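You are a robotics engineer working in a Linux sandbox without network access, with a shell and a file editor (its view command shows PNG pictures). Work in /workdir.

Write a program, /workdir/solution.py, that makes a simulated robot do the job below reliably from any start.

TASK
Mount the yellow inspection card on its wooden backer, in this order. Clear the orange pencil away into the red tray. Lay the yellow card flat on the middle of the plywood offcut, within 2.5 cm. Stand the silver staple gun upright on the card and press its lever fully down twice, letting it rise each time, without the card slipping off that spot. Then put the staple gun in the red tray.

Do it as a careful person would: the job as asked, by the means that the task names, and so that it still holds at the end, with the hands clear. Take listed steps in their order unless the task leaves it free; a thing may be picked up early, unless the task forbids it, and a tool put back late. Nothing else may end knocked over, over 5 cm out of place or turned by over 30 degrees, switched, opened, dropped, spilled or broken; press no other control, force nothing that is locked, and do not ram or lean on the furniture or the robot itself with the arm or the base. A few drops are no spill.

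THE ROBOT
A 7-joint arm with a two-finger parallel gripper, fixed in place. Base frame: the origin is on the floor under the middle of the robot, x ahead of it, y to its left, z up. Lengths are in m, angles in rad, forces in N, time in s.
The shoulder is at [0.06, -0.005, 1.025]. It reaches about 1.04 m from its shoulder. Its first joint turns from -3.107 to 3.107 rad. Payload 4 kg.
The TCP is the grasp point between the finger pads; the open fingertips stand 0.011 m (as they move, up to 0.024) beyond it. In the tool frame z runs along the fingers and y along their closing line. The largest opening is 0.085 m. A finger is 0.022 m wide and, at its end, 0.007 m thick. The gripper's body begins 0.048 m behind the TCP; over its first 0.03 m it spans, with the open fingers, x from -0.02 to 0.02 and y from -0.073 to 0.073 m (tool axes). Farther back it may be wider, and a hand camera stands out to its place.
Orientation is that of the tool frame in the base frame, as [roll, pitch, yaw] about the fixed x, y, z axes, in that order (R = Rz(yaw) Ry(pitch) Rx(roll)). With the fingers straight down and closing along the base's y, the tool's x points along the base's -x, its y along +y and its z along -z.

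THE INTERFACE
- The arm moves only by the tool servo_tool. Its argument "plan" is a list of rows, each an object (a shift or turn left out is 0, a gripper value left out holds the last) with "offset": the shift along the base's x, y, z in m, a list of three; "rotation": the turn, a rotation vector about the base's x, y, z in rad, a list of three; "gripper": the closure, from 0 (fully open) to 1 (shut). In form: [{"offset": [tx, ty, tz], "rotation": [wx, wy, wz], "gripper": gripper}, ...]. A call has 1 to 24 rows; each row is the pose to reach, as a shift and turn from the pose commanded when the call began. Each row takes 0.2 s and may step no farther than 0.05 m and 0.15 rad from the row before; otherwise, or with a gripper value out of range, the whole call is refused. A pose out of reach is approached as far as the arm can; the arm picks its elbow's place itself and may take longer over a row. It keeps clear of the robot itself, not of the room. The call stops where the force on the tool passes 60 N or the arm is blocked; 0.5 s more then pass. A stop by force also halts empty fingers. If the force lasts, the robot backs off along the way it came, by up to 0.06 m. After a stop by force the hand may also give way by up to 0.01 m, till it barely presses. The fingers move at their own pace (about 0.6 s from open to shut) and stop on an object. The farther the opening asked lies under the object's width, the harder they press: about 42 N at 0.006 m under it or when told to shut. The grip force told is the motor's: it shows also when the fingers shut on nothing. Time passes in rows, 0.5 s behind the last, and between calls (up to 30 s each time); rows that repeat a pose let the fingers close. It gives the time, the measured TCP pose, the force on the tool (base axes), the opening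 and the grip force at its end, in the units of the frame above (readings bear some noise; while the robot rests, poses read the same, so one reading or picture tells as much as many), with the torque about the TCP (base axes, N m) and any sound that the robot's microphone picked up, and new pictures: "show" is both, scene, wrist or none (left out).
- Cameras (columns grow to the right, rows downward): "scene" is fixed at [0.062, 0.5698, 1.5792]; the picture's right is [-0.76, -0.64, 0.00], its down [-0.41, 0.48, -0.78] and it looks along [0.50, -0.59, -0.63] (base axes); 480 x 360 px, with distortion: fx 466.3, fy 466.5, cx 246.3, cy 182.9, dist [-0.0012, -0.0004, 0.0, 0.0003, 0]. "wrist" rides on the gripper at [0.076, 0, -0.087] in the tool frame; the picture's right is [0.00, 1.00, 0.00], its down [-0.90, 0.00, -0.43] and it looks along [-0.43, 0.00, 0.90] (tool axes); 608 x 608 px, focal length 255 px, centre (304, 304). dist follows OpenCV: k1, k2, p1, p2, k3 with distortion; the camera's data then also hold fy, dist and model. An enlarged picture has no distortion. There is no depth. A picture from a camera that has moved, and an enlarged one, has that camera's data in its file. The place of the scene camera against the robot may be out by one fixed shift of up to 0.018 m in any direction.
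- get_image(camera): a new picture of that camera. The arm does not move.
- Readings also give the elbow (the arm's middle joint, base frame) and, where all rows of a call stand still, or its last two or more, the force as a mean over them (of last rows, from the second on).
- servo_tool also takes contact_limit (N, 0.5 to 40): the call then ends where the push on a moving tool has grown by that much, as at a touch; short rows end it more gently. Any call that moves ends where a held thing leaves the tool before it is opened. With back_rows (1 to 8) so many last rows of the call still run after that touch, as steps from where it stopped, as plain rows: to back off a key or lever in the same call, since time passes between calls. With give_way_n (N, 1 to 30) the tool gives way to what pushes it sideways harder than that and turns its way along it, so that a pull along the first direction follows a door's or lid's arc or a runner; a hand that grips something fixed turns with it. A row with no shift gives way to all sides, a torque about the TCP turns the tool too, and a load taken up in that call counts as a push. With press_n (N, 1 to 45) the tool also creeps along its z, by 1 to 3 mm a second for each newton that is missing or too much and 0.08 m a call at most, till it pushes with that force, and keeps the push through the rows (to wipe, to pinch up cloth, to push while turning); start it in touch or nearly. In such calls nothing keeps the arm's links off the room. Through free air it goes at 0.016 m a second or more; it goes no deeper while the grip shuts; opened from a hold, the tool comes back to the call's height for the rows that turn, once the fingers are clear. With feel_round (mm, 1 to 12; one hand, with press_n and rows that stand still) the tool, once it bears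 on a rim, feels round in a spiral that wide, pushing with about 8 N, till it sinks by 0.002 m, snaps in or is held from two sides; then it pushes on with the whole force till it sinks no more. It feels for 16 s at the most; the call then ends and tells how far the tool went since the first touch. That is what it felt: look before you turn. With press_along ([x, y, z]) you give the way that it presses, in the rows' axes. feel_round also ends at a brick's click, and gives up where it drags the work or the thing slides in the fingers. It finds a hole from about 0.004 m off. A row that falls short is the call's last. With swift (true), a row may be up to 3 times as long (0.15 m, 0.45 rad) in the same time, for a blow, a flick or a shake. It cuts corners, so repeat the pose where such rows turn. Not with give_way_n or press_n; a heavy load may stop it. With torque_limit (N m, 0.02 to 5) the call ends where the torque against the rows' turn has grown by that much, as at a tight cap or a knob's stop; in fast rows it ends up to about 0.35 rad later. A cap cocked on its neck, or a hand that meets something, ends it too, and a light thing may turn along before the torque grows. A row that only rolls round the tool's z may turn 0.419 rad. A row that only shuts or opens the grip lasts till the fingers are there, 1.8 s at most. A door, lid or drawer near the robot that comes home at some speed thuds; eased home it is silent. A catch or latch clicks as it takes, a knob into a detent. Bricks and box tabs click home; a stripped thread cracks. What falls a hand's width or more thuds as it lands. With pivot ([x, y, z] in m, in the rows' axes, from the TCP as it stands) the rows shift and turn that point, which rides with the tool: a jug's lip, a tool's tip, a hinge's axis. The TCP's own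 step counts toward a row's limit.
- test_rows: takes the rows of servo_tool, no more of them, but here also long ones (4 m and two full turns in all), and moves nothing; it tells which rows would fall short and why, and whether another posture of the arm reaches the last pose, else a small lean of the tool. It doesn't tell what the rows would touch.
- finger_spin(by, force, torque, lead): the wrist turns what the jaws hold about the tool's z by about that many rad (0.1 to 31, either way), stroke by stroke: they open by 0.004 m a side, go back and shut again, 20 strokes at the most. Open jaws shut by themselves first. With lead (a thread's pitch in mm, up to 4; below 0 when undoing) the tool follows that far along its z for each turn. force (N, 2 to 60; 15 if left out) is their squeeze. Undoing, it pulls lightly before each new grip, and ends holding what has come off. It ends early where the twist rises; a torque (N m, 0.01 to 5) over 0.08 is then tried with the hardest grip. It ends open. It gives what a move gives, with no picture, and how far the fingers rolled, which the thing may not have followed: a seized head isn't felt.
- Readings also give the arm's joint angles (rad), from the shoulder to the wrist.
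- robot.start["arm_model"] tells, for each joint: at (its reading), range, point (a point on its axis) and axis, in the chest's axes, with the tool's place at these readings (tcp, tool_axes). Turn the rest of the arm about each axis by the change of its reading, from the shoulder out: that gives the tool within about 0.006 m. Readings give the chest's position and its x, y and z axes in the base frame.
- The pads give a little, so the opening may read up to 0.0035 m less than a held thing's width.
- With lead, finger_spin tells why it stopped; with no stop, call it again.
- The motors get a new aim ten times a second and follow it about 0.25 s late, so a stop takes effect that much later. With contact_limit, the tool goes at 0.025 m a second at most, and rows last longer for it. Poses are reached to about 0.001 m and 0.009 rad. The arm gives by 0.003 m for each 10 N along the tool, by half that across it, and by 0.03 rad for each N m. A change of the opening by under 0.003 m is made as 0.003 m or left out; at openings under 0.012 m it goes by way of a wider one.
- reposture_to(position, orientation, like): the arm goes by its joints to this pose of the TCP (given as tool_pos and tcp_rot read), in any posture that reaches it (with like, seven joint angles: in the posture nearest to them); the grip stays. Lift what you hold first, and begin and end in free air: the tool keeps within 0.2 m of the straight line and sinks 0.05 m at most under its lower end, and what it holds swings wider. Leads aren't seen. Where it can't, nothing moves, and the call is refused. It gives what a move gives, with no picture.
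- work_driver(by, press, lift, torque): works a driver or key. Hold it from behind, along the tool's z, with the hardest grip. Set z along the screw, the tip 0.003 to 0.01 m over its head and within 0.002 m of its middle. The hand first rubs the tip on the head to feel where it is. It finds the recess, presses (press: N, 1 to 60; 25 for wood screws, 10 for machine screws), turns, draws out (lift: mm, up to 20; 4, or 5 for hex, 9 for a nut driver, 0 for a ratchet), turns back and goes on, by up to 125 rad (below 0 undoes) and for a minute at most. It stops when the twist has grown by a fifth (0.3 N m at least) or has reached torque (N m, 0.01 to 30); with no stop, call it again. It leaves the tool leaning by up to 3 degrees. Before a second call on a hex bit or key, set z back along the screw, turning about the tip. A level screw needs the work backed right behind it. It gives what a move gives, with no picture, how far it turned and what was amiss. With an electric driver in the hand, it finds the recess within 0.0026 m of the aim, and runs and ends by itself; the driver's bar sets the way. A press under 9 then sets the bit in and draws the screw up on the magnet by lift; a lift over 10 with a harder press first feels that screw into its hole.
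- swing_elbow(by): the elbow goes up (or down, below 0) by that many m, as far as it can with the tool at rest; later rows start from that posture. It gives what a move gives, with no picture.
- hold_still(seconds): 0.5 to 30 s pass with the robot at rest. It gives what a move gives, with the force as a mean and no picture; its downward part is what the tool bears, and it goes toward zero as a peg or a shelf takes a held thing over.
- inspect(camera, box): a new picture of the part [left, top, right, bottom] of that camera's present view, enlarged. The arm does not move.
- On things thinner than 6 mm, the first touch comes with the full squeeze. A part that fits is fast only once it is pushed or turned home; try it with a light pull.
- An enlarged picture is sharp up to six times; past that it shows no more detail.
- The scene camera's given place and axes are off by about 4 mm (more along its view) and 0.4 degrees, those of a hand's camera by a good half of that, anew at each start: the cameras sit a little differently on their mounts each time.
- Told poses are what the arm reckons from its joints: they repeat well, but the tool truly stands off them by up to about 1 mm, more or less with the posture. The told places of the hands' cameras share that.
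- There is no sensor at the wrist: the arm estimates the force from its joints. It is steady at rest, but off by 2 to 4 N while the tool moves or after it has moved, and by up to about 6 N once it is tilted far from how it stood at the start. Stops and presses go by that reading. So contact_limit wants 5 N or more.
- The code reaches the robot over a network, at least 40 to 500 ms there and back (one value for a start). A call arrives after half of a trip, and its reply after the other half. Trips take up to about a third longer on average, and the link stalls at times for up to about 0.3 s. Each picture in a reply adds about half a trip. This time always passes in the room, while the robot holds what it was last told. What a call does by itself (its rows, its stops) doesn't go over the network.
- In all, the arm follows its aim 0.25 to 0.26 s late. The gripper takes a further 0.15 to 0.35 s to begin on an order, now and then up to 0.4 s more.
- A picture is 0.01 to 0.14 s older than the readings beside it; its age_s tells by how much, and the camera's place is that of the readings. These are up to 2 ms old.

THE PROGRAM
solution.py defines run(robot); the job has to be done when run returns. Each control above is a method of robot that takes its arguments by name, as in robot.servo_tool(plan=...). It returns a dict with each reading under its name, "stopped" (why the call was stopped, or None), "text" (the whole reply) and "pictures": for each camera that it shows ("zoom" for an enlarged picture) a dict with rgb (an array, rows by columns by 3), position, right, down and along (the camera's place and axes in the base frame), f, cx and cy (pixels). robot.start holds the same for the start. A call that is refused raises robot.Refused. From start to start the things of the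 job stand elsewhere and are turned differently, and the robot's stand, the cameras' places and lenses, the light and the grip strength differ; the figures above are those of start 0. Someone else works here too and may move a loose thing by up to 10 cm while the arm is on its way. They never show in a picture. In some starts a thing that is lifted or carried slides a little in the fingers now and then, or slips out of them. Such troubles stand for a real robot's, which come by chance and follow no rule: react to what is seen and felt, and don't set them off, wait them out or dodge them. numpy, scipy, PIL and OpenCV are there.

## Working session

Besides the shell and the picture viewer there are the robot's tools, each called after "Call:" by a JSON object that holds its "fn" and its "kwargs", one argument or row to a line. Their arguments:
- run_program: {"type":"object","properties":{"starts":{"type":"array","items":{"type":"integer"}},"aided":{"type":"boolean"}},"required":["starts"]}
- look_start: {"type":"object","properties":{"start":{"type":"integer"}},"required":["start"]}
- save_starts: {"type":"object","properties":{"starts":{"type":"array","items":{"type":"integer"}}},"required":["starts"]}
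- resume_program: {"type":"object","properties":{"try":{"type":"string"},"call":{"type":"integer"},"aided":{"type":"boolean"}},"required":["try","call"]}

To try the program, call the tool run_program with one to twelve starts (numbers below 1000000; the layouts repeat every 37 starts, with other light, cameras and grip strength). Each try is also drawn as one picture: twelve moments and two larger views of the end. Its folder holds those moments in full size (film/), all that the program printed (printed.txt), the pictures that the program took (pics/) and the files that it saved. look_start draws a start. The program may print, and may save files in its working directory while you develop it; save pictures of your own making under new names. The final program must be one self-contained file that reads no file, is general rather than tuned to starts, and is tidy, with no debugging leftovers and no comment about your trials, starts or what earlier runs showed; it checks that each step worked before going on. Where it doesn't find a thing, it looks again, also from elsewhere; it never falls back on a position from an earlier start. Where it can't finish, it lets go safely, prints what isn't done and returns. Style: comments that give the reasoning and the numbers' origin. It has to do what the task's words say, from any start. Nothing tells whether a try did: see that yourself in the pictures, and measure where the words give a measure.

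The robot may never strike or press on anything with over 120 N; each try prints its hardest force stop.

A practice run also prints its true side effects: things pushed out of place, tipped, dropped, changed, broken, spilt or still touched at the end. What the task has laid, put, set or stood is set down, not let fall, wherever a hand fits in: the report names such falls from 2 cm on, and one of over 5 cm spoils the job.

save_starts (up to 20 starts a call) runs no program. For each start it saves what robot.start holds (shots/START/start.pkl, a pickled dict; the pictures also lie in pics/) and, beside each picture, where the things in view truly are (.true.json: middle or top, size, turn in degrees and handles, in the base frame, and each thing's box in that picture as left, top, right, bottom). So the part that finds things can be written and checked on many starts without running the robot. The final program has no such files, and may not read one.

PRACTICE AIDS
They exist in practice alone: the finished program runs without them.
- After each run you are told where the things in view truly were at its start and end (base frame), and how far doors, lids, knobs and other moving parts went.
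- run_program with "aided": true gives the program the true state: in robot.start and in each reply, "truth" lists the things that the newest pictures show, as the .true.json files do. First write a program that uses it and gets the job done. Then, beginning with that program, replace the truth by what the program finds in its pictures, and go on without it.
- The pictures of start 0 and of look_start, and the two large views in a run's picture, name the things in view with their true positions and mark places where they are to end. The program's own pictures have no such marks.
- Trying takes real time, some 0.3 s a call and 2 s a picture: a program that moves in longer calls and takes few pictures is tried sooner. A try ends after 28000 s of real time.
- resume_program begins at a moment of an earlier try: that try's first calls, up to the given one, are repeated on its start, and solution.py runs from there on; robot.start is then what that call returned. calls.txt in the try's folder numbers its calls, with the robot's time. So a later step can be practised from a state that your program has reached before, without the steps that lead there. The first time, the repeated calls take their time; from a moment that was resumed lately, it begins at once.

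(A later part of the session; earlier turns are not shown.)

```bash
cd /workdir && sed -n 1,380p src/e_job.py
```

```text
# ------------------------------------------------------------------ the job

Option = namedtuple("Option", "cost gap poses extra", defaults=[None])

# A thing in the hand: where it was taken, with which pose, and its points in the tool's axes.
Held = namedtuple("Held", "name place grip load")

# A grip on the card: its Place turned to head away from the held side, half its size
# that way, how far the fingertips reach in, and the tool's pose.
Pinch = namedtuple("Pinch", "facing half depth grip")

# Something to do: the part of the job that it serves, the things that it hangs on,
# the action, and how often it may be tried.
Step = namedtuple("Step", "part things action tries")

PARTS = ["putting the pencil in the tray", "laying the card on the plywood",
         "standing the staple gun on the card", "pressing its lever twice",
         "putting the staple gun in the tray"]


class Setback(Exception):
    """One attempt went wrong; the step looks again and starts over."""


class NoRoom(Setback):
    """No safe plan was found; nothing has moved."""


GRIP_WIDTHS = {"pencil": (0.006, 0.02), "card": (0.0015, 0.006), "gun": (0.02, 0.05)}
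LEAST_GAP = -0.012    # the outlines of hand and clutter err on the large side by this much


def ranked(options, what):
    """The usable options, the cheapest first."""
    usable = [option for option in options if option.gap > LEAST_GAP]
    if not usable:
        raise NoRoom(f"no room to {what}")
    return sorted(usable, key=lambda option: option.cost)


def carried(pose, old, new):
    """The tool pose that has a thing at new, if this pose holds it at old."""
    return Pose(new.to_base(old.to_local(pose.p)), about(UP, new.yaw - old.yaw) @ pose.R)


def in_hand(pose, points):
    return (points - pose.p) @ pose.R


def with_load(opening, load):
    return np.vstack([hand_balls(opening), np.c_[load, np.zeros(len(load))]])


class Job:
    def __init__(self, robot):
        self.arm = Arm(robot)
        self.room = Room()
        self.planner = Planner(self.arm, self.room)
        self.eyes = Eyes(robot, self.room, self.arm.shoulder)
        self.things = self.room.things    # all but the one in the hand
        self.held = None
        self.located = None, set()        # the last close look: the arm's pose and what it showed
        self.gun_home = None
        self.presses = 0
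        self.part = 0                     # which of the PARTS is being worked on

    # -------------------------------------------------------------- moving and looking

    def go(self, poses, step=0.025):
        if not self.arm.follow(poses, step):
            raise Setback(f"the arm was stopped ({self.arm.stopped})")

    def creep(self, poses, step=0.005):
        """Go where nothing should be in the way, but stop at the first touch."""
        for pose in poses:
            if self.arm.feel(pose, step):
                raise Setback(f"the hand met something ({self.arm.stopped})")

    def reach(self, options, skip=()):
        """Go to the first pose of the best option that a free route leads to."""
        arm = self.arm
        load = self.held.load if self.held else None
        blocked = []
        for option in options:
            goal = option.poses[0]
            if np.linalg.norm(goal.p - arm.pose.p) < 0.001 and arm.pose.angle_to(goal) < 0.01:
                return option
            posture = arm.posture(goal)
            if len(blocked) < 5 and all(np.abs(posture - q).max() > 0.4 for q in blocked):
                rating, poses = self.planner.route(goal, arm.opening, load, skip)
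                if rating.gap > LEAST_GAP:
                    self.go(poses)
                    return option
                blocked.append(posture)
        raise NoRoom("no free way")

    def travel(self, goal, skip=()):
        self.reach([Option(0, 0, [goal])], skip)

    def open_jaws(self):
        """Open jaws hide the least of the picture."""
        if not self.held and self.arm.opening < OPEN - 0.003:
            self.arm.grip(OPEN)

    def look(self, *names):
        """Those of these things that are seen from here."""
        self.open_jaws()
        pose = self.arm.pose
        return self.eyes.look(*names, held=pose.p + self.held.load @ pose.R.T if self.held else None)

    def hover_over(self, name, plan):
        """Go to the start of an option of plan(place) and see that the thing is still there."""
        for _ in range(4):
            before = self.things[name]
            self.reach(plan(before))
            if not self.look(name):
                self.locate(name)
            elif before.matches(self.things[name]):
                return self.reach(plan(self.things[name]))
        raise Setback(f"the {name} does not stay put")

    def viewpoints(self, target, rays):
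        """Free poses that put the camera at one of target + rays, the earlier the better.

        The fingers point about at the target, which then shows well above them.
        """
        balls, gauge = hand_balls(OPEN), self.room.gauge()
        outward = self.arm.bearing(target)
        options = []
        for rank, ray in enumerate(rays):
            tip = np.cross(UP, ray)
            aim = about(tip / (np.linalg.norm(tip) + 1e-9), np.arctan2(np.linalg.norm(tip), ray[2]))
            for side in np.arange(12) * np.pi / 6:
                R = aim @ about(UP, outward + side) @ downward(0, -0.1)
                pose = Pose(target + ray - R @ CAMERA, R)
                cost, gap = self.planner.rate([pose], balls, gauge)
                options.append(Option(cost + 2 * self.planner.effort(pose) + 0.08 * rank, gap, [pose]))
        return ranked(options, "look")

    def locate(self, name, *others):
        """Look at a thing from close above, and search for it if it is not there.

        The other things are measured too, as far as that picture shows them.
        """
        for _ in range(3):
            if self.located[0] is self.arm.pose and name in self.located[1]:
                return
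            before = self.things[name]
            # From here it fills a third of the picture's width, and the fingers clear it.
            distance = {"tray": 0.40, "gun": 0.36}.get(name, 0.30)
            inward = -heading(self.arm.bearing(before.point))
            rays = [scale * distance * (np.cos(slant) * UP + np.sin(slant) * inward)
                    for slant in (0.0, 0.3, 0.6) for scale in (1, 0.85, 1.2)]
            self.reach(self.viewpoints(before.point, rays))
            found = self.look(name, *others)
            if name not in found:
                self.survey()
            elif flat_distance(before, self.things[name]) < 0.05:
                self.located = self.arm.pose, found
                return
        raise GiveUp(f"the {name} cannot be found")

    def survey(self):
        """Search the whole bench for all the things and for whatever else stands on it.

        The first pictures are taken as high and as near the robot as the hand starts,
        which is safe before anything is known.
        """
        arm, room = self.arm, self.room
        self.open_jaws()
        for azimuths, lean in (((-0.6, 0.0, 0.6), -0.5), ((-0.9, -0.3, 0.3, 0.9), -0.65)):
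            views = []
            for azimuth in sorted(azimuths, reverse=bool(arm.pose.p[1] > 0)):
                pose = Pose(arm.shoulder + 0.37 * heading(azimuth) + 0.25 * UP, downward(azimuth, lean))
                if room.edge is None:
                    arm.reposture(pose)
                else:
                    self.travel(pose)
                views.append(self.eyes.snap())
            missing = self.eyes.search(views)
            if not missing:
                break
        if room.edge is None or len(self.things) < len(SIZES):
            raise GiveUp(f"the {' and the '.join(missing)} cannot be found")
        # Pictures from the front and from high above show how far the other things reach.
        # The camera's places count from the bench's front edge, free end and top.
        inward = -np.sign(room.end)
        target = room.edge.to_base([-0.25, room.end + 0.43 * inward, 0.05])
        for out, along, height in ((0.03, 0.36, 0.36), (0.0, 0.47, 0.48), (-0.08, 0.32, 0.48),
                                   (-0.34, 0.28, 0.48)):
            rays = [room.edge.to_base([out, room.end + (along - nearer) * inward, height - lower]) - target
                    for nearer, lower in grid([0, 0.04, 0.08], [0, 0.04])]
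            with suppress(NoRoom):
                self.reach(self.viewpoints(target, rays))
                self.look()

    # -------------------------------------------------------------- holding things

    def take(self, name, points):
        """Shut the jaws on a thing that has these points."""
        arm = self.arm
        arm.grip(0.0)
        if not GRIP_WIDTHS[name][0] < arm.opening < GRIP_WIDTHS[name][1]:
            raise Setback(f"the jaws shut to {arm.opening * 1000:.0f} mm, which is not the {name}")
        place = self.things.pop(name)
        self.held = Held(name, place, arm.pose, in_hand(arm.pose, place.to_base(points)))

    def holding(self):
        return self.held is not None and self.arm.opening > GRIP_WIDTHS[self.held.name][0]

    def check_hold(self):
        if not self.holding():
            raise Setback(f"the {self.held.name} slipped out of the fingers")

    def let_go(self, opening):
        """Open the jaws; what they held is now expected under them."""
        if self.held:
            name, old, grip, _ = self.held
            now = self.arm.pose
            turn = Rotation.from_matrix(now.R @ grip.R.T).as_rotvec()[2]
            x, y, _ = point = now.p + about(UP, turn) @ (old.point - grip.p)
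            self.things[name] = Place(x, y, self.eyes.level_under(name, point), old.yaw + turn)
            self.held = None
        self.arm.grip(opening)

    def carry(self, plan, target):
        """Take the load to the start of an option of plan(), and see that the target is still there."""
        for _ in range(3):
            before = self.things[target]
            self.check_hold()
            self.reach(plan())
            self.look(target)
            if before.matches(self.things[target]):
                break
        option = self.reach(plan())
        self.check_hold()
        return option

    def put_back(self):
        """Return what is held to where it was taken, or else set it down right here."""
        arm, held = self.arm, self.held
        try:
            self.travel(held.grip.raised(0.025), ("tray's inside",))
            self.set_down(held.grip)
        except Setback:
            arm.servo([[0, 0, 0]])
            if self.holding():
                lowest = (arm.pose.p + held.load @ arm.pose.R.T)[:, 2].min()
                arm.feel(arm.pose.raised(self.room.top - lowest - 0.01), 0.004)

    def back_off(self):
        """After a setback: set down what is held, let go, and draw the fingers clear."""
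        arm = self.arm
        arm.servo([[0, 0, 0]])
        if self.holding():
            self.put_back()
        self.let_go(min(OPEN, arm.opening + 0.03))
        if self.room.edge is not None and arm.pose.p[2] < self.room.top + 0.19:
            back = arm.pose.moved(-0.05 * arm.pose.R[:, 2])
            way, gauge = [back, back.raised(0.04)], self.room.gauge(("bench", "card", "tray's inside"))
            if self.planner.rate(way, hand_balls(arm.opening, fingers=False), gauge).gap > LEAST_GAP:
                arm.follow(way, 0.015)

    def plan_set_down(self, level, load, rise):
        """Poses above and at a spot. A load that must tilt to get there touches sooner."""
        down = self.arm.reaching(level)
        sooner = (load @ level.R[2]).min() - (load @ down.R[2]).min()
        return [self.arm.reaching(down.raised(sooner + rise)), down.raised(sooner)], sooner

    def set_down(self, pose):
        """Lower what is held till it is felt to rest.

        It may have slid down in the fingers, or turn in them when one end touches.
        """
        self.creep([pose.raised(0.02)])
        if not self.arm.feel(pose.raised(-0.03)):
            raise Setback("nothing was felt underneath")
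        self.check_hold()

    # -------------------------------------------------------------- the pencil

    def in_tray(self, name):
        """Whether the thing rests on the tray's floor, both ends inside its rim."""
        place, half = self.things[name], SIZES[name][0] / 2
        ends = place.to_base([[-half, 0, 0], [half, 0, 0]])
        return self.room.over("tray", ends) and place.z < self.room.top + 0.01

    def plan_pencil_grip(self, pencil):
        """Across the pencil, near its middle. The hand leans if the tray is far away."""
        gauge = self.room.gauge(("pencil", "plywood", "card", "bench"))
        options = []
        for lean, turn in grid([0, 0.3, 0.55], [0, np.pi]):
            for way in (1, -1) if lean else (1,):
                R = about(heading(pencil.yaw + np.pi / 2), way * lean) @ downward(pencil.yaw + turn)
                grip = Pose(pencil.point - lowest_tip(R, 0.045), R)
                poses = [self.arm.reaching(grip.raised(0.11)), grip]
                cost, gap = self.planner.rate(poses, hand_balls(0.045), gauge)
                with suppress(NoRoom):
                    cost += self.plan_pencil_drop(grip, pencil)[0].cost
                    options.append(Option(cost + self.planner.effort(poses[0]) + lean, gap, poses))
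        return ranked(options, "move the pencil")

    def plan_pencil_drop(self, grip, pencil):
        """Along one long wall of the tray, which leaves the middle to the gun."""
        tray = self.things["tray"]
        gauge = self.room.gauge(("pencil", "bench", "tray's inside"))
        load = in_hand(grip, pencil.to_base(outline(PENCIL)))
        options = []
        for along, across, turn in grid([0, -0.008, 0.008], [-0.038, 0.038, -0.03, 0.03], [0, np.pi]):
            spot = tray.shifted(along, across, TRAY_FLOOR[2], turn)
            poses, sooner = self.plan_set_down(carried(grip, pencil, spot), load, TRAY[2] + 0.025)
            cost, gap = self.planner.rate(poses, with_load(0.022, load), gauge)
            nearer = flat_distance(tray, self.arm.shoulder) - flat_distance(spot, self.arm.shoulder)
            cost += self.planner.effort(poses[1]) + 10 * (0.04 - abs(across)) + 50 * sooner + 12 * nearer
            options.append(Option(cost, gap, poses))
        return ranked(options, "put the pencil in the tray")

    def move_pencil(self):
        arm = self.arm
        hover, grip = self.hover_over("pencil", self.plan_pencil_grip).poses
        # The fingertips find what the pencil lies on, then leave room for the
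        # 2.5 mm that they stretch while shutting.
        arm.follow([hover], opening=0.045)
        self.creep([grip.raised(0.025)])
        if not arm.feel(grip.raised(-0.025)):
            raise Setback("nothing was felt under the pencil")
        ground = arm.pose.p + lowest_tip(grip.R, 0.045)
        self.things["pencil"] = self.things["pencil"]._replace(z=ground[2] + 0.001)
        arm.servo([0.0035 * UP])
        self.take("pencil", outline(PENCIL))
        self.eyes.felt("pencil", ground)
        _, pencil, grip, _ = self.held
        self.go([grip.raised(0.025)], 0.01)
        hover, down = self.carry(lambda: self.plan_pencil_drop(grip, pencil), "tray").poses
        self.set_down(down)
        arm.servo([0.001 * UP])
        self.let_go(0.022)
        self.go([hover])

    # -------------------------------------------------------------- the card

    EDGE_MARGIN = 0.017   # the card's middle stays this far behind the edge, so it can't tip
    LEAST_SUPPORT = 0.012  # half a finger's width; the fingertips press this far from any border
    PRESS_POINTS = grid([0, -0.03, 0.03, -0.058, 0.058], [0, -0.015, 0.015, -0.038, 0.038], [CARD[2]])

    def card_offset(self):
        return flat_distance(self.things["card"], self.things["plywood"])

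    def backing(self, points):
        """How far points lie inside the plywood's outline."""
        return (np.divide(PLYWOOD[:2], 2) - abs(self.things["plywood"].to_local(points)[..., :2])).min(-1)

    def card_on_plywood(self):
        """Whether enough of the card lies or leans on the plywood to be drawn over it."""
        return self.backing(self.things["card"].to_base(self.PRESS_POINTS)).max() > self.LEAST_SUPPORT

    def plan_card_grip(self, card):
        """Level fingers round the middle of a side that stands out over the bench's edge.

        The arm only reaches there with the hand at a slant to the edge.
        """
        room = self.room
        gauge = room.gauge(("card", "bench"))
        options = []
        for quarter in range(4):
            facing, half = card.shifted(turn=quarter * np.pi / 2), CARD[quarter % 2] / 2
            middle = facing.to_base([-half, 0, CARD[2] / 2])
            for slant in np.radians([0, 15, 30, 38, 45, 52, 58, -15, -30, -38, -45, -52, -58]):
                direction = room.edge.yaw + np.pi + slant
                skew = abs(wrapped(direction - facing.yaw))
                if skew > np.radians(60):
                    continue
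                # The 22 mm wide tips stop 5 mm short of the bench, and the card stays
                # out of the knuckles, which are 48 mm back and 25 mm to either side.
                free = (-room.inside_edge(middle) - 0.005 - 0.011 * abs(np.sin(slant))) / np.cos(slant)
                depth = min(free, 0.025, 0.048 - 0.025 * np.tan(skew))
                if depth < 0.01:
                    continue
                ahead = heading(direction)
                for roll in (-1, 1):
```

```bash
cd /workdir && sed -n 381,760p src/e_job.py
```

```text
                    # 2 mm high: better to lift the card than to bend it over the edge.
                    grip = Pose(middle + (depth - fingertip(0)) * ahead + 0.002 * UP,
                                sideways(direction, roll))
                    before = grip.moved(-0.035 * ahead + 0.035 * heading(room.edge.yaw))
                    poses = [before.raised(0.05), before, grip.moved(-0.035 * ahead), grip]
                    cost, gap = self.planner.rate(poses, hand_balls(0.03, fingers=False), gauge)
                    cost += 40 * max(0.022 - depth, 0) + 0.3 * skew
                    options.append(Option(cost, gap - 0.014, poses, Pinch(facing, half, depth, grip)))
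        return ranked(options, "take the card")

    def plan_card_spot(self, card):
        """Where on the edge the card can be slid to and best be taken from."""
        room = self.room
        gauge = room.gauge(("card", "bench"))
        out = (room.inside_edge(card.point) - self.EDGE_MARGIN) * heading(room.edge.yaw)
        options = []
        for shift in (0, -0.02, 0.02, -0.05, 0.05, -0.09, 0.09, -0.14, 0.14):
            slide = out + shift * heading(room.edge.yaw + np.pi / 2)
            spot = Place(*(card.point + slide)[:2], room.top, card.yaw)
            swept = spot.to_base(outline(CARD)) - np.linspace(0, 0.8, 6)[:, None, None] * slide
            try:
                cost = self.plan_card_grip(spot)[0].cost + self.plan_drag(card, spot)[0].cost
            except NoRoom:
                continue
            tight = np.maximum(0.012 - gauge(swept + 0.004 * UP), 0)
            options.append(Option(cost + 4 * abs(shift) + 60 * tight.max() + 600 * tight.mean(), 0, [], spot))
        return ranked(options, "slide the card to the edge")[0].extra

    def plan_drag(self, card, goal):
        """Shut fingertips on the card, on a part that stays supported, and the way to go.

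        If no part is supported all the way, a part of the way will do for now.
        """
        gauge = self.room.gauge(("card", "plywood", "bench"))
        support = self.backing if goal.z > self.room.top + PLYWOOD[2] / 2 else self.room.inside_edge
        drags = []
        for point in card._replace(z=goal.z).to_base(self.PRESS_POINTS):
            for share in (1, 0.7, 0.4):
                slide = share * (goal.point - card.point) * [1, 1, 0]
                least = support(np.array([point, point + slide])).min()
                if least > self.LEAST_SUPPORT:
                    cost = 3 * flat_distance(point, card) + 20 * max(0.025 - least, 0) + 3 * (1 - share)
                    drags.append((cost, point, slide))
                    break
        options = []
        for drag_cost, point, slide in sorted(drags, key=lambda drag: drag[0])[:15]:
            # Far out, the hand only reaches down if its wrist leans back towards the robot.
            outward = self.arm.bearing(point)
            for side, lean in grid(np.arange(4) * np.pi / 2, [0, 0.3, 0.55]):
                R = about(heading(outward - np.pi / 2), lean) @ downward(outward + side)
                press = Pose(point - lowest_tip(R, 0), R)
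                poses = [press.raised(0.09), press, press.moved(slide), press.moved(slide + 0.09 * UP)]
                cost, gap = self.planner.rate(poses, hand_balls(0), gauge)
                options.append(Option(cost + drag_cost + self.planner.effort(press) + lean, gap, poses))
        return ranked(options, "slide the card")

    def drag_card(self, goal_for):
        """Press on the card and slide it to goal_for(card)."""
        arm, self.presses = self.arm, 0
        hover, press, end, above = self.hover_over(
            "card", lambda card: self.plan_drag(card, goal_for(card))).poses
        arm.follow([hover], opening=0.0)
        self.creep([press.raised(0.025)])
        # A card that leans on the plywood lies up to 18 mm higher than a flat one.
        if not arm.feel(press.raised(-0.01)) or arm.pose.p[2] > press.p[2] + 0.02:
            raise Setback("the fingers did not come down on the card")
        self.eyes.felt("card", arm.pose.p + lowest_tip(arm.pose.R, 0) - CARD[2] * UP)
        # The rubber tips grip better than wood does, so 6 N on the card is enough.
        press_down = dict(press_n=6, press_along=[0, 0, -1])
        arm.servo(np.zeros((3, 3)), **press_down)
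        slide = (end.p - arm.pose.p) * [1, 1, 0]
        count = int(np.clip(np.linalg.norm(slide) / 0.005, 1, 21))
        arm.servo([slide * min(i / count, 1) for i in range(1, count + 3)], **press_down)
        card = self.things["card"]
        self.things["card"] = Place(*(card.point + (arm.pose.p - press.p) * [1, 1, 0]), card.yaw)
        arm.servo([0.004 * i * UP for i in range(1, 6)])
        self.go([above])

    def plan_card_lay(self, pinch):
        """Rest the card's far side on the plywood, lower its near side, slip out from under it.

        The knuckles keep the hand from coming down level, so the card is hinged on its
        far side. Once the jaws are open its near side rides on the lower pad, which at
        48 degrees is steep enough to slide out from under it rather than drag it along.
        """
        plywood = self.things["plywood"]
        gauge = self.room.gauge(("card", "plywood"))
        jaws, low = 0.03, -np.sign(pinch.grip.R[2, 1])
        balls = hand_balls(jaws, fingers=False)
        contact = np.array([0, low * jaws / 2, fingertip(jaws) - pinch.depth])
        tip = grid([-0.011, 0.011], [low * (jaws / 2 + 0.007)], [fingertip(jaws)])
        options = []
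        for turn, tilt in np.radians(grid(np.arange(0, 360, 7.5), [22, 28, 35, 43, 52])):
            # The middle of the hinge stays 20 mm inside the plywood, or the card would roll.
            across = pinch.half * np.sin(turn)
            shift = np.sign(across) * np.clip(abs(across) - 0.02, 0, abs(across) / 2)
            flat = plywood.shifted(0, -shift, PLYWOOD[2], turn)
            level = carried(pinch.grip.raised(-0.002), pinch.facing, flat)
            hinge, axis = flat.to_base([pinch.half, 0, 0]), heading(flat.yaw + np.pi / 2)
            R = about(axis, tilt)
            touch = Pose(hinge + 0.001 * UP + R @ (level.p - hinge), R @ level.R)
            joint_travel = np.abs(self.arm.posture(touch) - self.arm.posture(pinch.grip))
            if joint_travel[4] > 1.6:    # the wrist would have to flip over on the way
                continue
            steep = about(axis, max(np.radians(48), tilt + 0.15)) @ level.R
            height = 0.002 + ((contact - tip) @ steep.T)[:, 2].max()
            side = flat.to_base([pinch.half - np.sqrt(4 * pinch.half ** 2 - height ** 2), 0, height])
            lowered = Pose(side - steep @ contact, steep)
            out = lowered.moved(-0.035 * heading(flat.yaw))
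            poses = [touch.raised(0.025), touch, lowered, out, out.raised(0.05)]
            cost, gap = self.planner.rate(poses, balls, gauge)
            skew = abs(wrapped(turn + (pinch.half < CARD[0] / 2) * np.pi / 2, np.pi))
            options.append(Option(cost + 1.5 * skew + 2 * tilt + 0.3 * joint_travel.max(), gap, poses, flat))
        return ranked(options, "lay the card")

    def plan_card_carry(self, card):
        """The grips at the edge, rated also by how well they let the card be laid."""
        options = []
        for option in self.plan_card_grip(card)[:8]:
            with suppress(NoRoom):
                options.append(option._replace(cost=option.cost + self.plan_card_lay(option.extra)[0].cost))
        return ranked(options, "carry the card")

    def card_at_edge(self):
        """Whether the card stands out far enough, at a spot where the hand gets at it."""
        card = self.things["card"]
        return (abs(self.room.inside_edge(card.point) - self.EDGE_MARGIN) < 0.006
                and flat_distance(card, self.plan_card_spot(card)) < 0.025)

    def slide_card_to_edge(self):
        self.drag_card(self.plan_card_spot)

    def centre_card(self):
        self.drag_card(lambda card: self.things["plywood"].shifted(up=PLYWOOD[2]))

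    def move_card(self):
        arm = self.arm
        _, _, poses, pinch = self.reach(self.plan_card_carry(self.things["card"]))
        arm.grip(0.03)
        self.go(poses[1:3])
        self.creep([pinch.grip], 0.004)
        self.go([pinch.grip])
        self.take("card", outline(CARD) + 0.002 * UP)
        self.go([pinch.grip.raised(0.03)], 0.01)
        _, _, poses, flat = self.reach(self.plan_card_lay(pinch))
        self.check_hold()
        self.go([poses[1]], 0.006)
        card = self.held.place
        self.let_go(0.03)
        self.things["card"] = flat.shifted(turn=card.yaw - pinch.facing.yaw)
        self.go([poses[2]], 0.004)
        self.go([poses[3]], 0.005)
        self.go([poses[4]])

    # -------------------------------------------------------------- the staple gun

    GUN_SETBACK = 0.018   # the gun stands this far back, which brings its nose onto the card

    @staticmethod
    def gun_grip(gun, lean, side):
        R = about(heading(gun.yaw + np.pi / 2), lean) @ downward(gun.yaw + side)
        return Pose(gun.to_base([0.01, 0, 0.075]) - 0.013 * R[:, 2], R)

    def gun_entries(self, gun, lean, side):
        """Ways in to a grip on the gun's top bar, astride the lever, over its middle.

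        The lever slopes down to the nose, so the hand may lean and come from that side.
        """
        grip, nose = self.gun_grip(gun, lean, side), heading(gun.yaw)
        return [[grip.raised(0.095), grip],
                [grip.moved(0.045 * nose + 0.085 * UP), grip],
                [grip.moved(0.10 * nose + 0.07 * UP), grip.moved(0.03 * nose + 0.005 * UP), grip]]

    def rate_entry(self, gun, lean, side, skip):
        gauge = self.room.gauge(("gun", "bench", "card", "plywood") + skip)
        options = []
        for i, poses in enumerate(self.gun_entries(gun, lean, side)):
            poses = [self.arm.reaching(pose) for pose in poses]
            cost, gap = self.planner.rate(poses, hand_balls(0.07), gauge)
            tilt = poses[-1].angle_to(self.gun_grip(gun, lean, side))
            options.append(Option(cost + 0.1 * i + 10 * tilt, gap if tilt < 0.21 else -1, poses))
        return min(options, key=lambda option: option.cost)

    def spots_on_card(self):
        """Along the plywood, either way round, so that the whole sole is backed."""
        card, plywood = self.things["card"], self.things["plywood"]
        for turn in (0, np.pi):
            middle = Place(card.x, card.y, plywood.z + PLYWOOD[2] + CARD[2], plywood.yaw + turn)
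            yield 0.0, middle.shifted(-self.GUN_SETBACK)

    def spots_in_tray(self):
        """Upright along the tray, beside the pencil."""
        tray = self.things["tray"]
        pencil = self.things["pencil"].to_base(outline(PENCIL, 0.02))
        for along, across, turn in grid([0, -0.012, 0.012], np.linspace(-0.04, 0.04, 9), [0, np.pi]):
            spot = tray.shifted(along, across, TRAY_FLOOR[2], turn)
            gap = np.abs(spot.to_local(pencil)[:, 1]).min() - 0.025
            yield 100 * max(0.018 - gap, 0) + 12 * abs(along) + 4 * abs(across), spot

    def spots_aside(self):
        """Round the place that the gun came from."""
        for along, across in grid([0, -0.04, 0.04], [0, -0.04, 0.04]):
            spot = self.gun_home.shifted(along, across)._replace(z=self.room.top)
            gap = self.room.gauge(("gun", "bench"))(spot.to_base(GUN_POINTS) + 0.005 * UP).min()
            yield np.hypot(along, across) + 200 * max(0.02 - gap, 0), spot

    def plan_gun_drop(self, lean, side, spots, rise):
        gauge = self.room.gauge(("gun", "bench", "card", "plywood", "pencil", "tray's inside"))
        options = []
        for cost, spot in sorted(spots(), key=lambda item: item[0])[:24]:
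            leave = self.rate_entry(spot, lean, side, ("tray's inside",))
            level = self.gun_grip(spot, lean, side)
            load = in_hand(level, spot.to_base(GUN_POINTS))
            poses, _ = self.plan_set_down(level, load, rise)
            lower = self.planner.rate(poses, with_load(0.035, load), gauge)
            options.append(Option(cost + leave.cost + lower.cost, min(leave.gap, lower.gap),
                                  poses + leave.poses[-2::-1], spot))
        return options

    def plan_gun_grip(self, gun, spots, rise):
        """The grip that suits both where the gun stands and where it has to go."""
        options = []
        for lean, side in grid([0.0, 0.1, 0.25, 0.4, 0.55], [0, np.pi]):
            take = self.rate_entry(gun, lean, side, ("tray's inside",))
            for drop in self.plan_gun_drop(lean, side, spots, rise):
                turn = np.abs(self.arm.posture(take.poses[-1]) - self.arm.posture(drop.poses[1]))[6]
                cost = take.cost + drop.cost + 0.25 * turn + self.planner.effort(take.poses[0])
                options.append(Option(cost + 0.5 * abs(lean - 0.2), min(take.gap, drop.gap),
                                      take.poses, (lean, side)))
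        return ranked(options, "move the staple gun")

    def move_gun(self, target, spots, rise):
        """Take the gun to one of spots(), which depend on the place of the thing target."""
        option = self.hover_over("gun", lambda gun: self.plan_gun_grip(gun, spots, rise))
        self.gun_home = self.gun_home or self.things["gun"]
        self.arm.follow(option.poses[:1], opening=0.07)
        self.creep(option.poses[1:])
        self.take("gun", GUN_POINTS)
        self.go([self.held.grip.raised(0.02)], 0.006)

        def drops():
            return ranked([drop._replace(cost=drop.cost + 5 * self.planner.effort(drop.poses[0]))
                           for drop in self.plan_gun_drop(*option.extra, spots, rise)], "set the gun down")
        poses = self.carry(drops, target).poses
        self.set_down(poses[1])
        self.let_go(0.07)
        self.go(poses[2:], 0.015)

    def stand_gun_on_card(self):
        self.move_gun("card", self.spots_on_card, 0.025)

    def stand_gun_aside(self):
        self.move_gun("card", self.spots_aside, 0.025)

    def put_gun_away(self):
        self.move_gun("tray", self.spots_in_tray, TRAY[2] + 0.015)

    def gun_on_card(self):
        gun, card, plywood = (self.things[name] for name in ("gun", "card", "plywood"))
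        along, across, _ = gun.to_local(card.point)
        return (abs(along - self.GUN_SETBACK) < 0.014 and abs(across) < 0.015
                and abs(wrapped(gun.yaw - plywood.yaw, np.pi)) < 0.2)

    def plan_press(self, gun):
        """Shut fingertips on the lever, 35 mm behind the gun's middle.

        Farther back the push would fall behind the card and lift the nose.
        """
        gauge = self.room.gauge(("gun",))
        top = np.interp(-0.035 - 0.011, *np.transpose([LEVER_REAR, LEVER_FRONT]))
        options = []
        for side in (0, np.pi):
            touch = Pose(gun.to_base([-0.035, 0, top + fingertip(0)]), downward(gun.yaw + side))
            poses = [touch.raised(0.04), touch, touch.raised(-0.035)]
            cost, gap = self.planner.rate(poses, hand_balls(0), gauge)
            options.append(Option(cost + self.planner.effort(touch) + 0.1 * side, gap, poses))
        return ranked(options, "press the lever")

    def press_lever(self):
        """Push the lever to its stop and let it up again."""
        arm = self.arm
        hover, touch, _ = self.hover_over("gun", self.plan_press).poses
        gun = self.things["gun"]
        arm.follow([hover], opening=0.0)
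        self.go([touch.raised(0.012)])
        if not arm.feel(touch.raised(-0.012), springy=True):
            raise Setback("the lever is not up where it was seen")
        first = arm.pose.p[2]
        # The fingers follow the lever's arc, 4 mm backwards over its 33 mm stroke.
        # The arm gives way under the load, so it takes more than 33 mm of rows.
        stroke = -UP - 0.07 * heading(gun.yaw)
        arm.servo([0.005 * i * stroke for i in range(1, 7)])
        for _ in range(12):
            height, push = arm.pose.p[2], arm.force[2]
            arm.servo([0.002 * stroke, 0.004 * stroke])
            at_stop = height - arm.pose.p[2] < 0.0007 and arm.force[2] > push + 2
            if at_stop or arm.stopped or arm.force[2] > 48:
                break
        depth = first - arm.pose.p[2]
        arm.servo([0.003 * i * -stroke for i in range(1, 21)])    # eased up, so that it does not snap back
        self.go([hover])
        if not at_stop or depth < 0.028:
            raise Setback("the lever did not reach its stop")
        self.presses += 1

    # -------------------------------------------------------------- the order of it

    def next_step(self):
        """The first thing left to do, by all that was seen so far; None at the end."""
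        if not self.in_tray("pencil"):
            return Step(0, ("tray", "pencil"), self.move_pencil, 6)
        # The task allows 25 mm and the camera errs by up to 6 mm. A card is laid to
        # within 10 mm, which leaves it 9 mm to shift under the gun.
        gun_there = self.room.over("plywood", self.things["gun"].point)
        if self.card_offset() > (0.019 if gun_there or self.presses else 0.010):
            if gun_there:
                return Step(1, ("card", "gun"), self.stand_gun_aside, 3)
            if self.card_on_plywood():
                return Step(1, ("plywood", "card"), self.centre_card, 8)
            if not self.card_at_edge():
                return Step(1, ("card",), self.slide_card_to_edge, 12)
            return Step(1, ("plywood", "card"), self.move_card, 6)
        if self.presses < 2:
            if not self.gun_on_card():
                return Step(2, ("card", "gun"), self.stand_gun_on_card, 6)
            return Step(3, ("gun",), self.press_lever, 8)
        if not self.in_tray("gun"):
            return Step(4, ("tray", "gun"), self.put_gun_away, 6)
        return None

    def review(self, names):
        """Look at each of these things, and at what it lies on or what lies on it."""
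        partners = {"tray": ["pencil"], "card": ["plywood"], "plywood": ["card"], "gun": ["card"]}
        for name in names:
            near = [other for other in partners.get(name, [])
                    if flat_distance(self.things[name], self.things[other]) < 0.1]
            self.locate(name, *near)

    def run(self):
        """Look, act if the step is still due, look at what came of it; and so on."""
        tries, unchecked = Counter(), ()
        for _ in range(60):
            try:
                if len(self.things) < len(SIZES):
                    self.survey()
                self.review(unchecked)
                step, unchecked = self.next_step(), ()
                self.review(step.things if step else ("tray", "gun", "card"))
                if step != self.next_step():
                    continue
                if step is None:
                    return
                self.part, unchecked = step.part, step.things[-1:]
                tries[step] += 1
                if tries[step] > step.tries:
                    break
                step.action()
            except Setback as setback:
                print(f"Setback: {setback}. Looking again.")
                self.back_off()
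                tries["setbacks"] += 1
                if tries["setbacks"] > 12:
                    break
        raise GiveUp("too many tries went wrong")


def run(robot):
    job = Job(robot)
    try:
        job.run()
    except (GiveUp, robot.Refused) as reason:
        job.back_off()
        print(f"Stopped, as {reason}. Not done: {'; '.join(PARTS[job.part:])}.")
    else:
        print("Done.")
```

```bash
cd /workdir && cat dev/hooks.py dev/hooks_eyes.py dev/summ3.py dev/exp_drop.py; ls runs | sed 's/_start.*//' | uniq -c; sed -n 1,5p runs/019_start212/log.txt; grep -n "set_down\|take\b" runs/019_start212/log.txt | head
```

```text
# ---- dev hooks
_init=Job.__init__
def _i(self,robot):
    global JOB; JOB=self; _init(self,robot)
Job.__init__=_i
_route=Planner.route
def _r(self,goal,*a,**k):
    t=time.process_time(); r=_route(self,goal,*a,**k); log('route',goal.p,'cost',float(r[0].cost),'gap',float(r[0].gap),'n',len(r[1]),'cpu',round(time.process_time()-t,1)); return r
Planner.route=_r
_read=Arm.read
def _rd(self,reply):
    _read(self,reply); self.clock=reply['clock']
    ex=[l for l in reply['text'].split('\n') if l.startswith(('heard','out of reach'))]
    if reply['stopped'] or ex: log('t',reply['clock'],self.pose.p,'F',self.force,'w',self.opening,(reply['stopped'] or '')[:70],ex)
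Arm.read=_rd
_rep=Arm.reposture
def _rp(self,pose):
    q=self.joints; r=_rep(self,pose); log('reposture',r,np.round(q,2),'->',np.round(self.joints,2)); return r
Arm.reposture=_rp
_re=Arm.raise_elbow
def _rel(self):
    w=self.postures(self.pose.p[None],self.pose.R[None])[1][0]; e=self.elbow; p=self.pose.p; t=self.clock; _re(self)
    if self.clock!=t: log('elbow off',float(np.linalg.norm(w-e)),'->',float(np.linalg.norm(w-self.elbow)),'tcp moved',float(np.linalg.norm(p-self.pose.p)),'dt',round(self.clock-t,1),np.round(self.joints,2))
Arm.raise_elbow=_rel
_print=print
def print(*a,**k):
    _print(*a,**k)
    if not k: log('PRINT',*a)

for _n in ('move_pencil','slide_card_to_edge','centre_card','move_card','stand_gun_on_card','stand_gun_aside','press_lever','put_gun_away'):
    def _w(self,_f=getattr(Job,_n),_n=_n): log('STEP',_n,'t',self.arm.clock); return _f(self)
    setattr(Job,_n,_w)

def _extra(tag):
    r=JOB.eyes.robot.get_image(camera='wrist'); SNAPS[0]+=1; room=JOB.room; h=JOB.held
    pickle.dump(dict(pic=r['pictures']['wrist'],truth={},now=[],chain=[tag],tag=(tag,),opening=JOB.arm.opening,pose=tuple(JOB.arm.pose),held=h and h[0],held_place=h and tuple(h.place),held_grip=h and tuple(h.grip),
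                     held_points=None if not h else JOB.arm.pose.p+h.load@JOB.arm.pose.R.T,all=r.get('truth'),
                     things={k:tuple(p) for k,p in room.things.items()},top=room.top,edge=room.edge and tuple(room.edge),end=room.end),open(f'x{SNAPS[0]:03d}.pkl','wb'))
    log('extra',SNAPS[0],tag)
_take=Job.take
def _t(self,name,points):
    _take(self,name,points)
Job.take=_t
_sd=Job.set_down
def _s2(self,pose):
    _sd(self,pose); log('set down dz',float(self.arm.pose.p[2]-pose.p[2]),'w',self.arm.opening)
Job.set_down=_s2


# ---- dev hooks (eyes)
import pickle, time, sys
NAMES={'pencil':'carpenter pencil','card':'inspection placard','plywood':'plywood offcut','tray':'punch list tray','gun':'staple gun'}
def log(*a):
    with open('log.txt','a') as f: print(*[np.round(x,4) if isinstance(x,(float,np.ndarray)) else x for x in a],file=f)
def true_place(t):
    c=t.get('centre',t.get('top')); z=t['foot_top_z'][0] if 'foot_top_z' in t else c[2]-0.004
    return Place(c[0],c[1],z,np.radians(t['yaw']))
TRUTH={}; NOW=[]; SNAPS=[0]
def _snap(self,held=None):
    r=self.robot.get_image(camera='wrist'); SNAPS[0]+=1; NOW.clear()
    for t in r.get('truth') or ():
        for k,v in NAMES.items():
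            if t['name']==v: TRUTH[k]=t; NOW.append(k)
    f=sys._getframe(1); chain=[]; tag=f.f_locals.get('names',())
    while f and f.f_code.co_name!='run': chain.append(f.f_code.co_name); f=f.f_back
    room=self.room
    pickle.dump(dict(pic=r['pictures']['wrist'],truth=dict(TRUTH),now=list(NOW),chain=chain,tag=tag,opening=JOB.arm.opening,pose=tuple(JOB.arm.pose),held=JOB.held and JOB.held[0],held_points=held,all=r.get('truth'),
                     things={k:tuple(p) for k,p in room.things.items()},top=room.top,edge=room.edge and tuple(room.edge),end=room.end),open(f'v{SNAPS[0]:03d}.pkl','wb'))
    log('snap',SNAPS[0],'t',JOB.arm.clock,'/'.join([c for c in chain[::-1] if c not in('look','_l','_s','review','<lambda>')][-3:]),tag,'w',JOB.arm.opening)
    return View(r['pictures']['wrist'],held)
Eyes.snap=_snap
LAST={}
_bf=Eyes.best_fit
def _b(self,name,views,starts):
    LAST[name]=f=_bf(self,name,views,starts); return f
Eyes.best_fit=_b
def _report(self,old,names):
    for name,f in LAST.items():
        p=self.room.things.get(name); ok=p is not old.get(name)
        if not ok and name not in names: continue
        msg=f'   {name} {("ok" if name in names else "NOTICED") if ok else "MISS"} {np.round(f.place[:3],4)} {np.degrees(f.place.yaw):.0f} share {f.share:.2f} n {f.count:.0f} doubt {f.doubt*1000:.1f}'
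        if ok and name in old: msg+=f' moved {flat_distance(old[name],p)*1000:.0f}'+(' !!' if not old[name].matches(p) else '')
        if name in NOW and p is not None:
            T=true_place(TRUTH[name]); T=T.shifted(-0.0122) if name=='pencil' else T
            msg+=f' err {np.round(T.to_local(p.point)*1000,1)} {np.degrees(wrapped(p.yaw-T.yaw,2*np.pi if name=="gun" else np.pi)):.1f} tilt {TRUTH[name].get("tilt")}'
        if name=='card' and ok: msg+=f' edge {self.room.inside_edge(p.point)*1000:.0f}'
        log(msg)
_look=Eyes.look
def _l(self,*names,held=None):
    old=dict(self.room.things); LAST.clear(); r=_look(self,*names,held=held); _report(self,old,names); return r
Eyes.look=_l
_search=Eyes.search
def _s(self,views):
    old=dict(self.room.things); LAST.clear(); r=_search(self,views); _report(self,old,list(BODIES)); log('search missing',r); return r
Eyes.search=_s
_felt=Eyes.felt
def _fe(self,name,z): _felt(self,name,z); log('felt',name,'z',float(z[2]),'top',float(self.room.top))
Eyes.felt=_fe
import sys,glob,re
for r in sorted(glob.glob(f'runs/{sys.argv[1]}_start*')):
    L=open(r+'/log.txt').read().split('\n'); out=[]
    ab=dict(move_pencil='P',slide_card_to_edge='e',centre_card='c',move_card='C',stand_gun_on_card='G',stand_gun_aside='A',press_lever='l',put_gun_away='T')
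    print(r,''.join(ab[l.split()[1]] for l in L if l.startswith('STEP')),'min gap',min([float(l.split('gap')[1].split()[0]) for l in L if l.startswith('route')]+[1]))
    sn=""; n=0
    for l in L:
        if l.startswith('snap'): sn=' '.join(l.split()[1:5])
        if '!!' in l or 'MISS' in l or 'NOTICED' in l or ('PRINT' in l and 'Done.' not in l) or (l.startswith('t ') and 'changed by as much' not in l and 'None' not in l and not re.search(r"w [\d.]+ +\['heard[^']*'\]$",l)) or 'reposture False' in l:
            if 'carry' in sn and 'card MISS' in l or re.search(r'card ok.*moved (1\d|2[0-2]) !!',l): continue
            n+=1
            if n<12: print('   ',sn,'|',l.strip()[:170])

# ---- dev experiment: loosen the grip on the way, as a slip would
import os
START=int(os.getcwd().split('start')[-1].split('_')[0]); DONE=[]
_go=Job.go
def _g(self,poses,step=0.025):
    name,frac=DROPS.get(START,('',0))
    if self.held and not DONE and len(poses)>6 and name==self.held.name+('2' if self.held.name=='gun' and self.presses>=2 else ''):
        DONE.append(1); k=max(1,int(round(frac*len(poses)))); _go(self,poses[:k],step)
        pts=self.arm.pose.p+self.held.load@self.arm.pose.R.T
        log('PRINT DROP',self.held.name,'at',pts.mean(0),'lowest',float(pts[:,2].min()-0.88),'t',self.arm.clock)
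        self.arm.grip(self.arm.opening+(0.07 if name=='card' else 0.008)); self.arm.grip(0.0); log('PRINT regrip',self.arm.opening)
        if not self.holding(): raise Setback('dropped (test)')
        poses=poses[k:]
        if not poses: return
    _go(self,poses,step)
Job.go=_g
      1 003
      1 004
      1 005
      1 006
      1 007
      1 008
      3 009
      3 010
      8 011
      4 015
      8 016
      4 017
     12 018
     12 019
      6 020
      6 021
reposture True [ 1.85 -0.41  1.26  1.44  0.4   1.82  2.63] -> [ 0.61 -0.18  0.01  1.4   0.    1.42 -0.  ]
snap 1 t 8.3 survey () w 0.0852
reposture True [ 0.61 -0.18  0.01  1.4   0.    1.42 -0.  ] -> [ 0.02 -0.18  0.02  1.4  -0.    1.42  0.01]
snap 2 t 10.9 survey () w 0.0852
reposture True [ 0.02 -0.18  0.02  1.4  -0.    1.42  0.01] -> [-0.57 -0.18  0.03  1.4   0.    1.42  0.  ]
```

```bash
cd /workdir && for r in runs/01[689]_*; do echo -n "$r "; grep "set down" $r/log.txt | awk '{printf "%6.1f/%4.1f  ", $4*1000, $6*1000}'; echo; done; ls runs/019_start212; cat runs/019_start212/printed.txt
```

```text
runs/016_start111 
runs/016_start112 
runs/016_start113 
runs/016_start114 
runs/016_start115 
runs/016_start116 
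runs/016_start117 
runs/016_start118 
runs/018_start200   -0.5/13.9     0.1/34.7     0.9/34.1  
runs/018_start201    0.1/14.0     2.2/38.8     0.4/34.0  
runs/018_start202   -0.3/14.0     0.9/33.6     0.6/34.4  
runs/018_start203   -0.3/14.0     0.2/34.7     0.5/33.5  
runs/018_start204   -0.2/14.0     0.3/33.9     0.5/33.9  
runs/018_start205   -0.4/13.9     0.5/33.6     0.6/34.5  
runs/018_start206   -1.3/14.0    -0.1/35.1     0.5/33.9  
runs/018_start207    0.1/14.0     0.9/33.2     0.4/34.0     1.0/34.0  
runs/018_start208 
runs/018_start209   -0.3/14.0     1.1/33.1     0.5/34.0  
runs/018_start210   -0.4/14.1     0.2/34.4     0.3/35.3  
runs/018_start211   -0.4/13.9     0.2/33.6     0.8/34.0  
runs/019_start208   -0.3/14.1     0.3/33.6     0.5/34.4  
runs/019_start212    0.2/14.0     1.1/33.2     1.2/34.4  
runs/019_start213    0.1/13.9     0.4/33.7     1.2/34.0  
runs/019_start214   -2.1/14.1     0.3/33.8     0.4/33.8  
runs/019_start215   -0.1/13.9    -0.3/34.1     1.5/38.4  
runs/019_start216   -0.4/13.9     0.3/33.7     0.3/35.3  
runs/019_start217    0.1/14.0    -0.2/34.1     1.3/33.5  
runs/019_start218   -0.3/14.0     0.8/34.8     0.4/34.8  
runs/019_start219   -0.3/13.9     0.7/35.5     0.6/34.3  
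runs/019_start220   -0.9/14.0     0.8/33.2     0.9/34.4  
runs/019_start221  -20.2/14.0     0.2/34.0     0.6/38.4  
runs/019_start222    0.2/14.1     0.8/33.4     1.6/35.3  
calls.txt
film
film.png
log.txt
pics
printed.txt
solution.py
v001.pkl
v002.pkl
v003.pkl
v004.pkl
v005.pkl
v006.pkl
v007.pkl
v008.pkl
v009.pkl
v012.pkl
v014.pkl
v015.pkl
v016.pkl
v017.pkl
v018.pkl
v019.pkl
v020.pkl
v021.pkl
v022.pkl
v025.pkl
v026.pkl
v027.pkl
v030.pkl
v032.pkl
v033.pkl
v034.pkl
v035.pkl
v036.pkl
v037.pkl
v038.pkl
v039.pkl
v042.pkl
v044.pkl
v045.pkl
v046.pkl
v047.pkl
x010.pkl
x011.pkl
x013.pkl
x023.pkl
x024.pkl
x028.pkl
x029.pkl
x031.pkl
x040.pkl
x041.pkl
x043.pkl
Done.
```

```bash
cd /workdir && sed -n 1,75p runs/019_start221/log.txt | cut -c1-190 | grep -v "^route\|reposture"; echo; python3 dev/summ3.py 018 | grep -A6 start207
```

```text
snap 1 t 8.1 survey () w 0.0852
snap 2 t 11.0 survey () w 0.0852
snap 3 t 14.0 survey () w 0.0852
   tray ok [0.7852 0.2211 0.88  ] 175 share 0.72 n 195 doubt 1.5
   plywood ok [ 0.4178 -0.0652  0.88  ] 68 share 0.92 n 188 doubt 1.3
   card ok [ 0.6319 -0.1902  0.88  ] 0 share 0.89 n 269 doubt 1.2 edge 55
   pencil ok [ 0.4177 -0.0657  0.898 ] 90 share 0.93 n 186 doubt 2.1
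   gun ok [ 0.6144 -0.0356  0.88  ] 241 share 0.88 n 321 doubt 1.1
search missing []
snap 4 t 24.2 survey () w 0.0852
snap 5 t 28.0 survey () w 0.0852
snap 6 t 32.8 survey () w 0.0852
snap 7 t 37.7 locate ('tray',) w 0.0852
   tray ok [0.7886 0.2177 0.88  ] 175 share 0.89 n 101 doubt 1.0 moved 5
snap 8 t 45.0 locate ('pencil',) w 0.0852
   pencil ok [ 0.4182 -0.068   0.898 ] 90 share 0.95 n 117 doubt 1.3 moved 2
STEP move_pencil t 45.0
snap 9 t 50.0 _w/move_pencil/hover_over ('pencil',) w 0.0852
   pencil ok [ 0.4189 -0.068   0.898 ] 90 share 0.96 n 118 doubt 1.1 moved 1
t 63.5 [ 0.4184 -0.0674  0.9192] F [-0.3 -2.9 -0.7] w 0.0452 stopped in row 4: the force on the tool changed by as much as was aske []
t 64.9 [ 0.4188 -0.0674  0.9192] F [ 0.5 -2.3 -0.8] w 0.0452 stopped in row 3: the force on the tool changed by as much as was aske []
extra 10 before_pencil
extra 11 shut_pencil
felt pencil z 0.8972 top 0.8802
elbow off 0.0677 -> 0.0359 tcp moved 0.0009 dt 1.5 [ 0.25  0.72 -0.25  0.98  0.22  1.13  2.52]
snap 12 t 80.6 _w/move_pencil/carry ('tray',) w 0.014
   tray ok [0.79   0.2176 0.8802] 175 share 0.84 n 29 doubt 2.5 moved 1
t 93.4 [0.7845 0.2477 0.9233] F [ 0.  -2.8 -1.4] w 0.014 stopped in row 6: the force on the tool changed by as much as was aske []
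t 95.3 [0.7844 0.248  0.9206] F [ 1.3 -2.7 -0.5] w 0.014 stopped in row 5: the force on the tool changed by as much as was aske []
t 98.2 [0.785  0.2478 0.91  ] F [ 1.8 -3.8 -0.3] w 0.014 stopped in row 10: the force on the tool changed by as much as was ask []
t 99.9 [0.7845 0.2481 0.9101] F [ 1.2 -1.6 -0.6] w 0.014 stopped in row 5: the force on the tool changed by as much as was aske []
set down dz -0.0202 w 0.014
extra 13 down_pencil
snap 14 t 113.8 locate ('pencil',) w 0.0852
   pencil ok [0.7882 0.2502 0.8842] 175 share 0.93 n 120 doubt 1.6 moved 4
snap 15 t 121.7 locate ('card',) w 0.0852
   card ok [ 0.6328 -0.192   0.8802] 0 share 0.95 n 107 doubt 0.8 moved 2 edge 55
STEP slide_card_to_edge t 121.7
snap 16 t 127.7 slide_card_to_edge/drag_card/hover_over ('card',) w 0.0852
   card ok [ 0.6335 -0.1923  0.8802] 0 share 0.95 n 107 doubt 0.7 moved 1 edge 55
t 143.9 [ 0.6347 -0.1768  0.9062] F [ 0.8 -1.1  0. ] w 0.0 stopped in row 5: the force on the tool changed by as much as was aske []
t 145.6 [ 0.6339 -0.1776  0.9059] F [ 0.7 -2.3 -0.3] w 0.0 stopped in row 4: the force on the tool changed by as much as was aske []
felt card z 0.8787 top 0.8797
snap 17 t 158.3 locate ('card',) w 0.0848
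   card ok [ 0.6332 -0.2287  0.8797] 0 share 0.95 n 106 doubt 0.8 moved 1 edge 18
snap 18 t 166.0 locate ('plywood',) w 0.0848
   plywood ok [ 0.4178 -0.067   0.8797] 68 share 0.95 n 116 doubt 0.8 moved 2
snap 19 t 172.4 locate ('card',) w 0.0848
   card ok [ 0.6334 -0.2288  0.8797] 0 share 0.94 n 106 doubt 0.8 moved 0 edge 18
STEP move_card t 172.4
extra 20 before_card
extra 21 shut_card
snap 22 t 214.1 locate ('card', 'plywood') w 0.0852
   plywood ok [ 0.418  -0.0681  0.8797] 68 share 0.93 n 80 doubt 1.0 moved 1

runs/018_start207 PeCcGllTT min gap 0.0124
    41 t 401.5 put_gun_away/move_gun/carry | PRINT Setback: the hand met something (stopped in row 12: the force on the tool changed by as much as was asked; the commanded pose now lies on the row's line, as far alo
runs/018_start208 PPPPPP min gap 0.0353
    9 t 49.5 _w/move_pencil/hover_over | PRINT Setback: the fingers did not come down beside the pencil. Looking again.
    13 t 91.0 _w/move_pencil/hover_over | PRINT Setback: the fingers did not come down beside the pencil. Looking again.
    17 t 130.4 _w/move_pencil/hover_over | PRINT Setback: the fingers did not come down beside the pencil. Looking again.
    21 t 171.4 _w/move_pencil/hover_over | PRINT Setback: the fingers did not come down beside the pencil. Looking again.
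```

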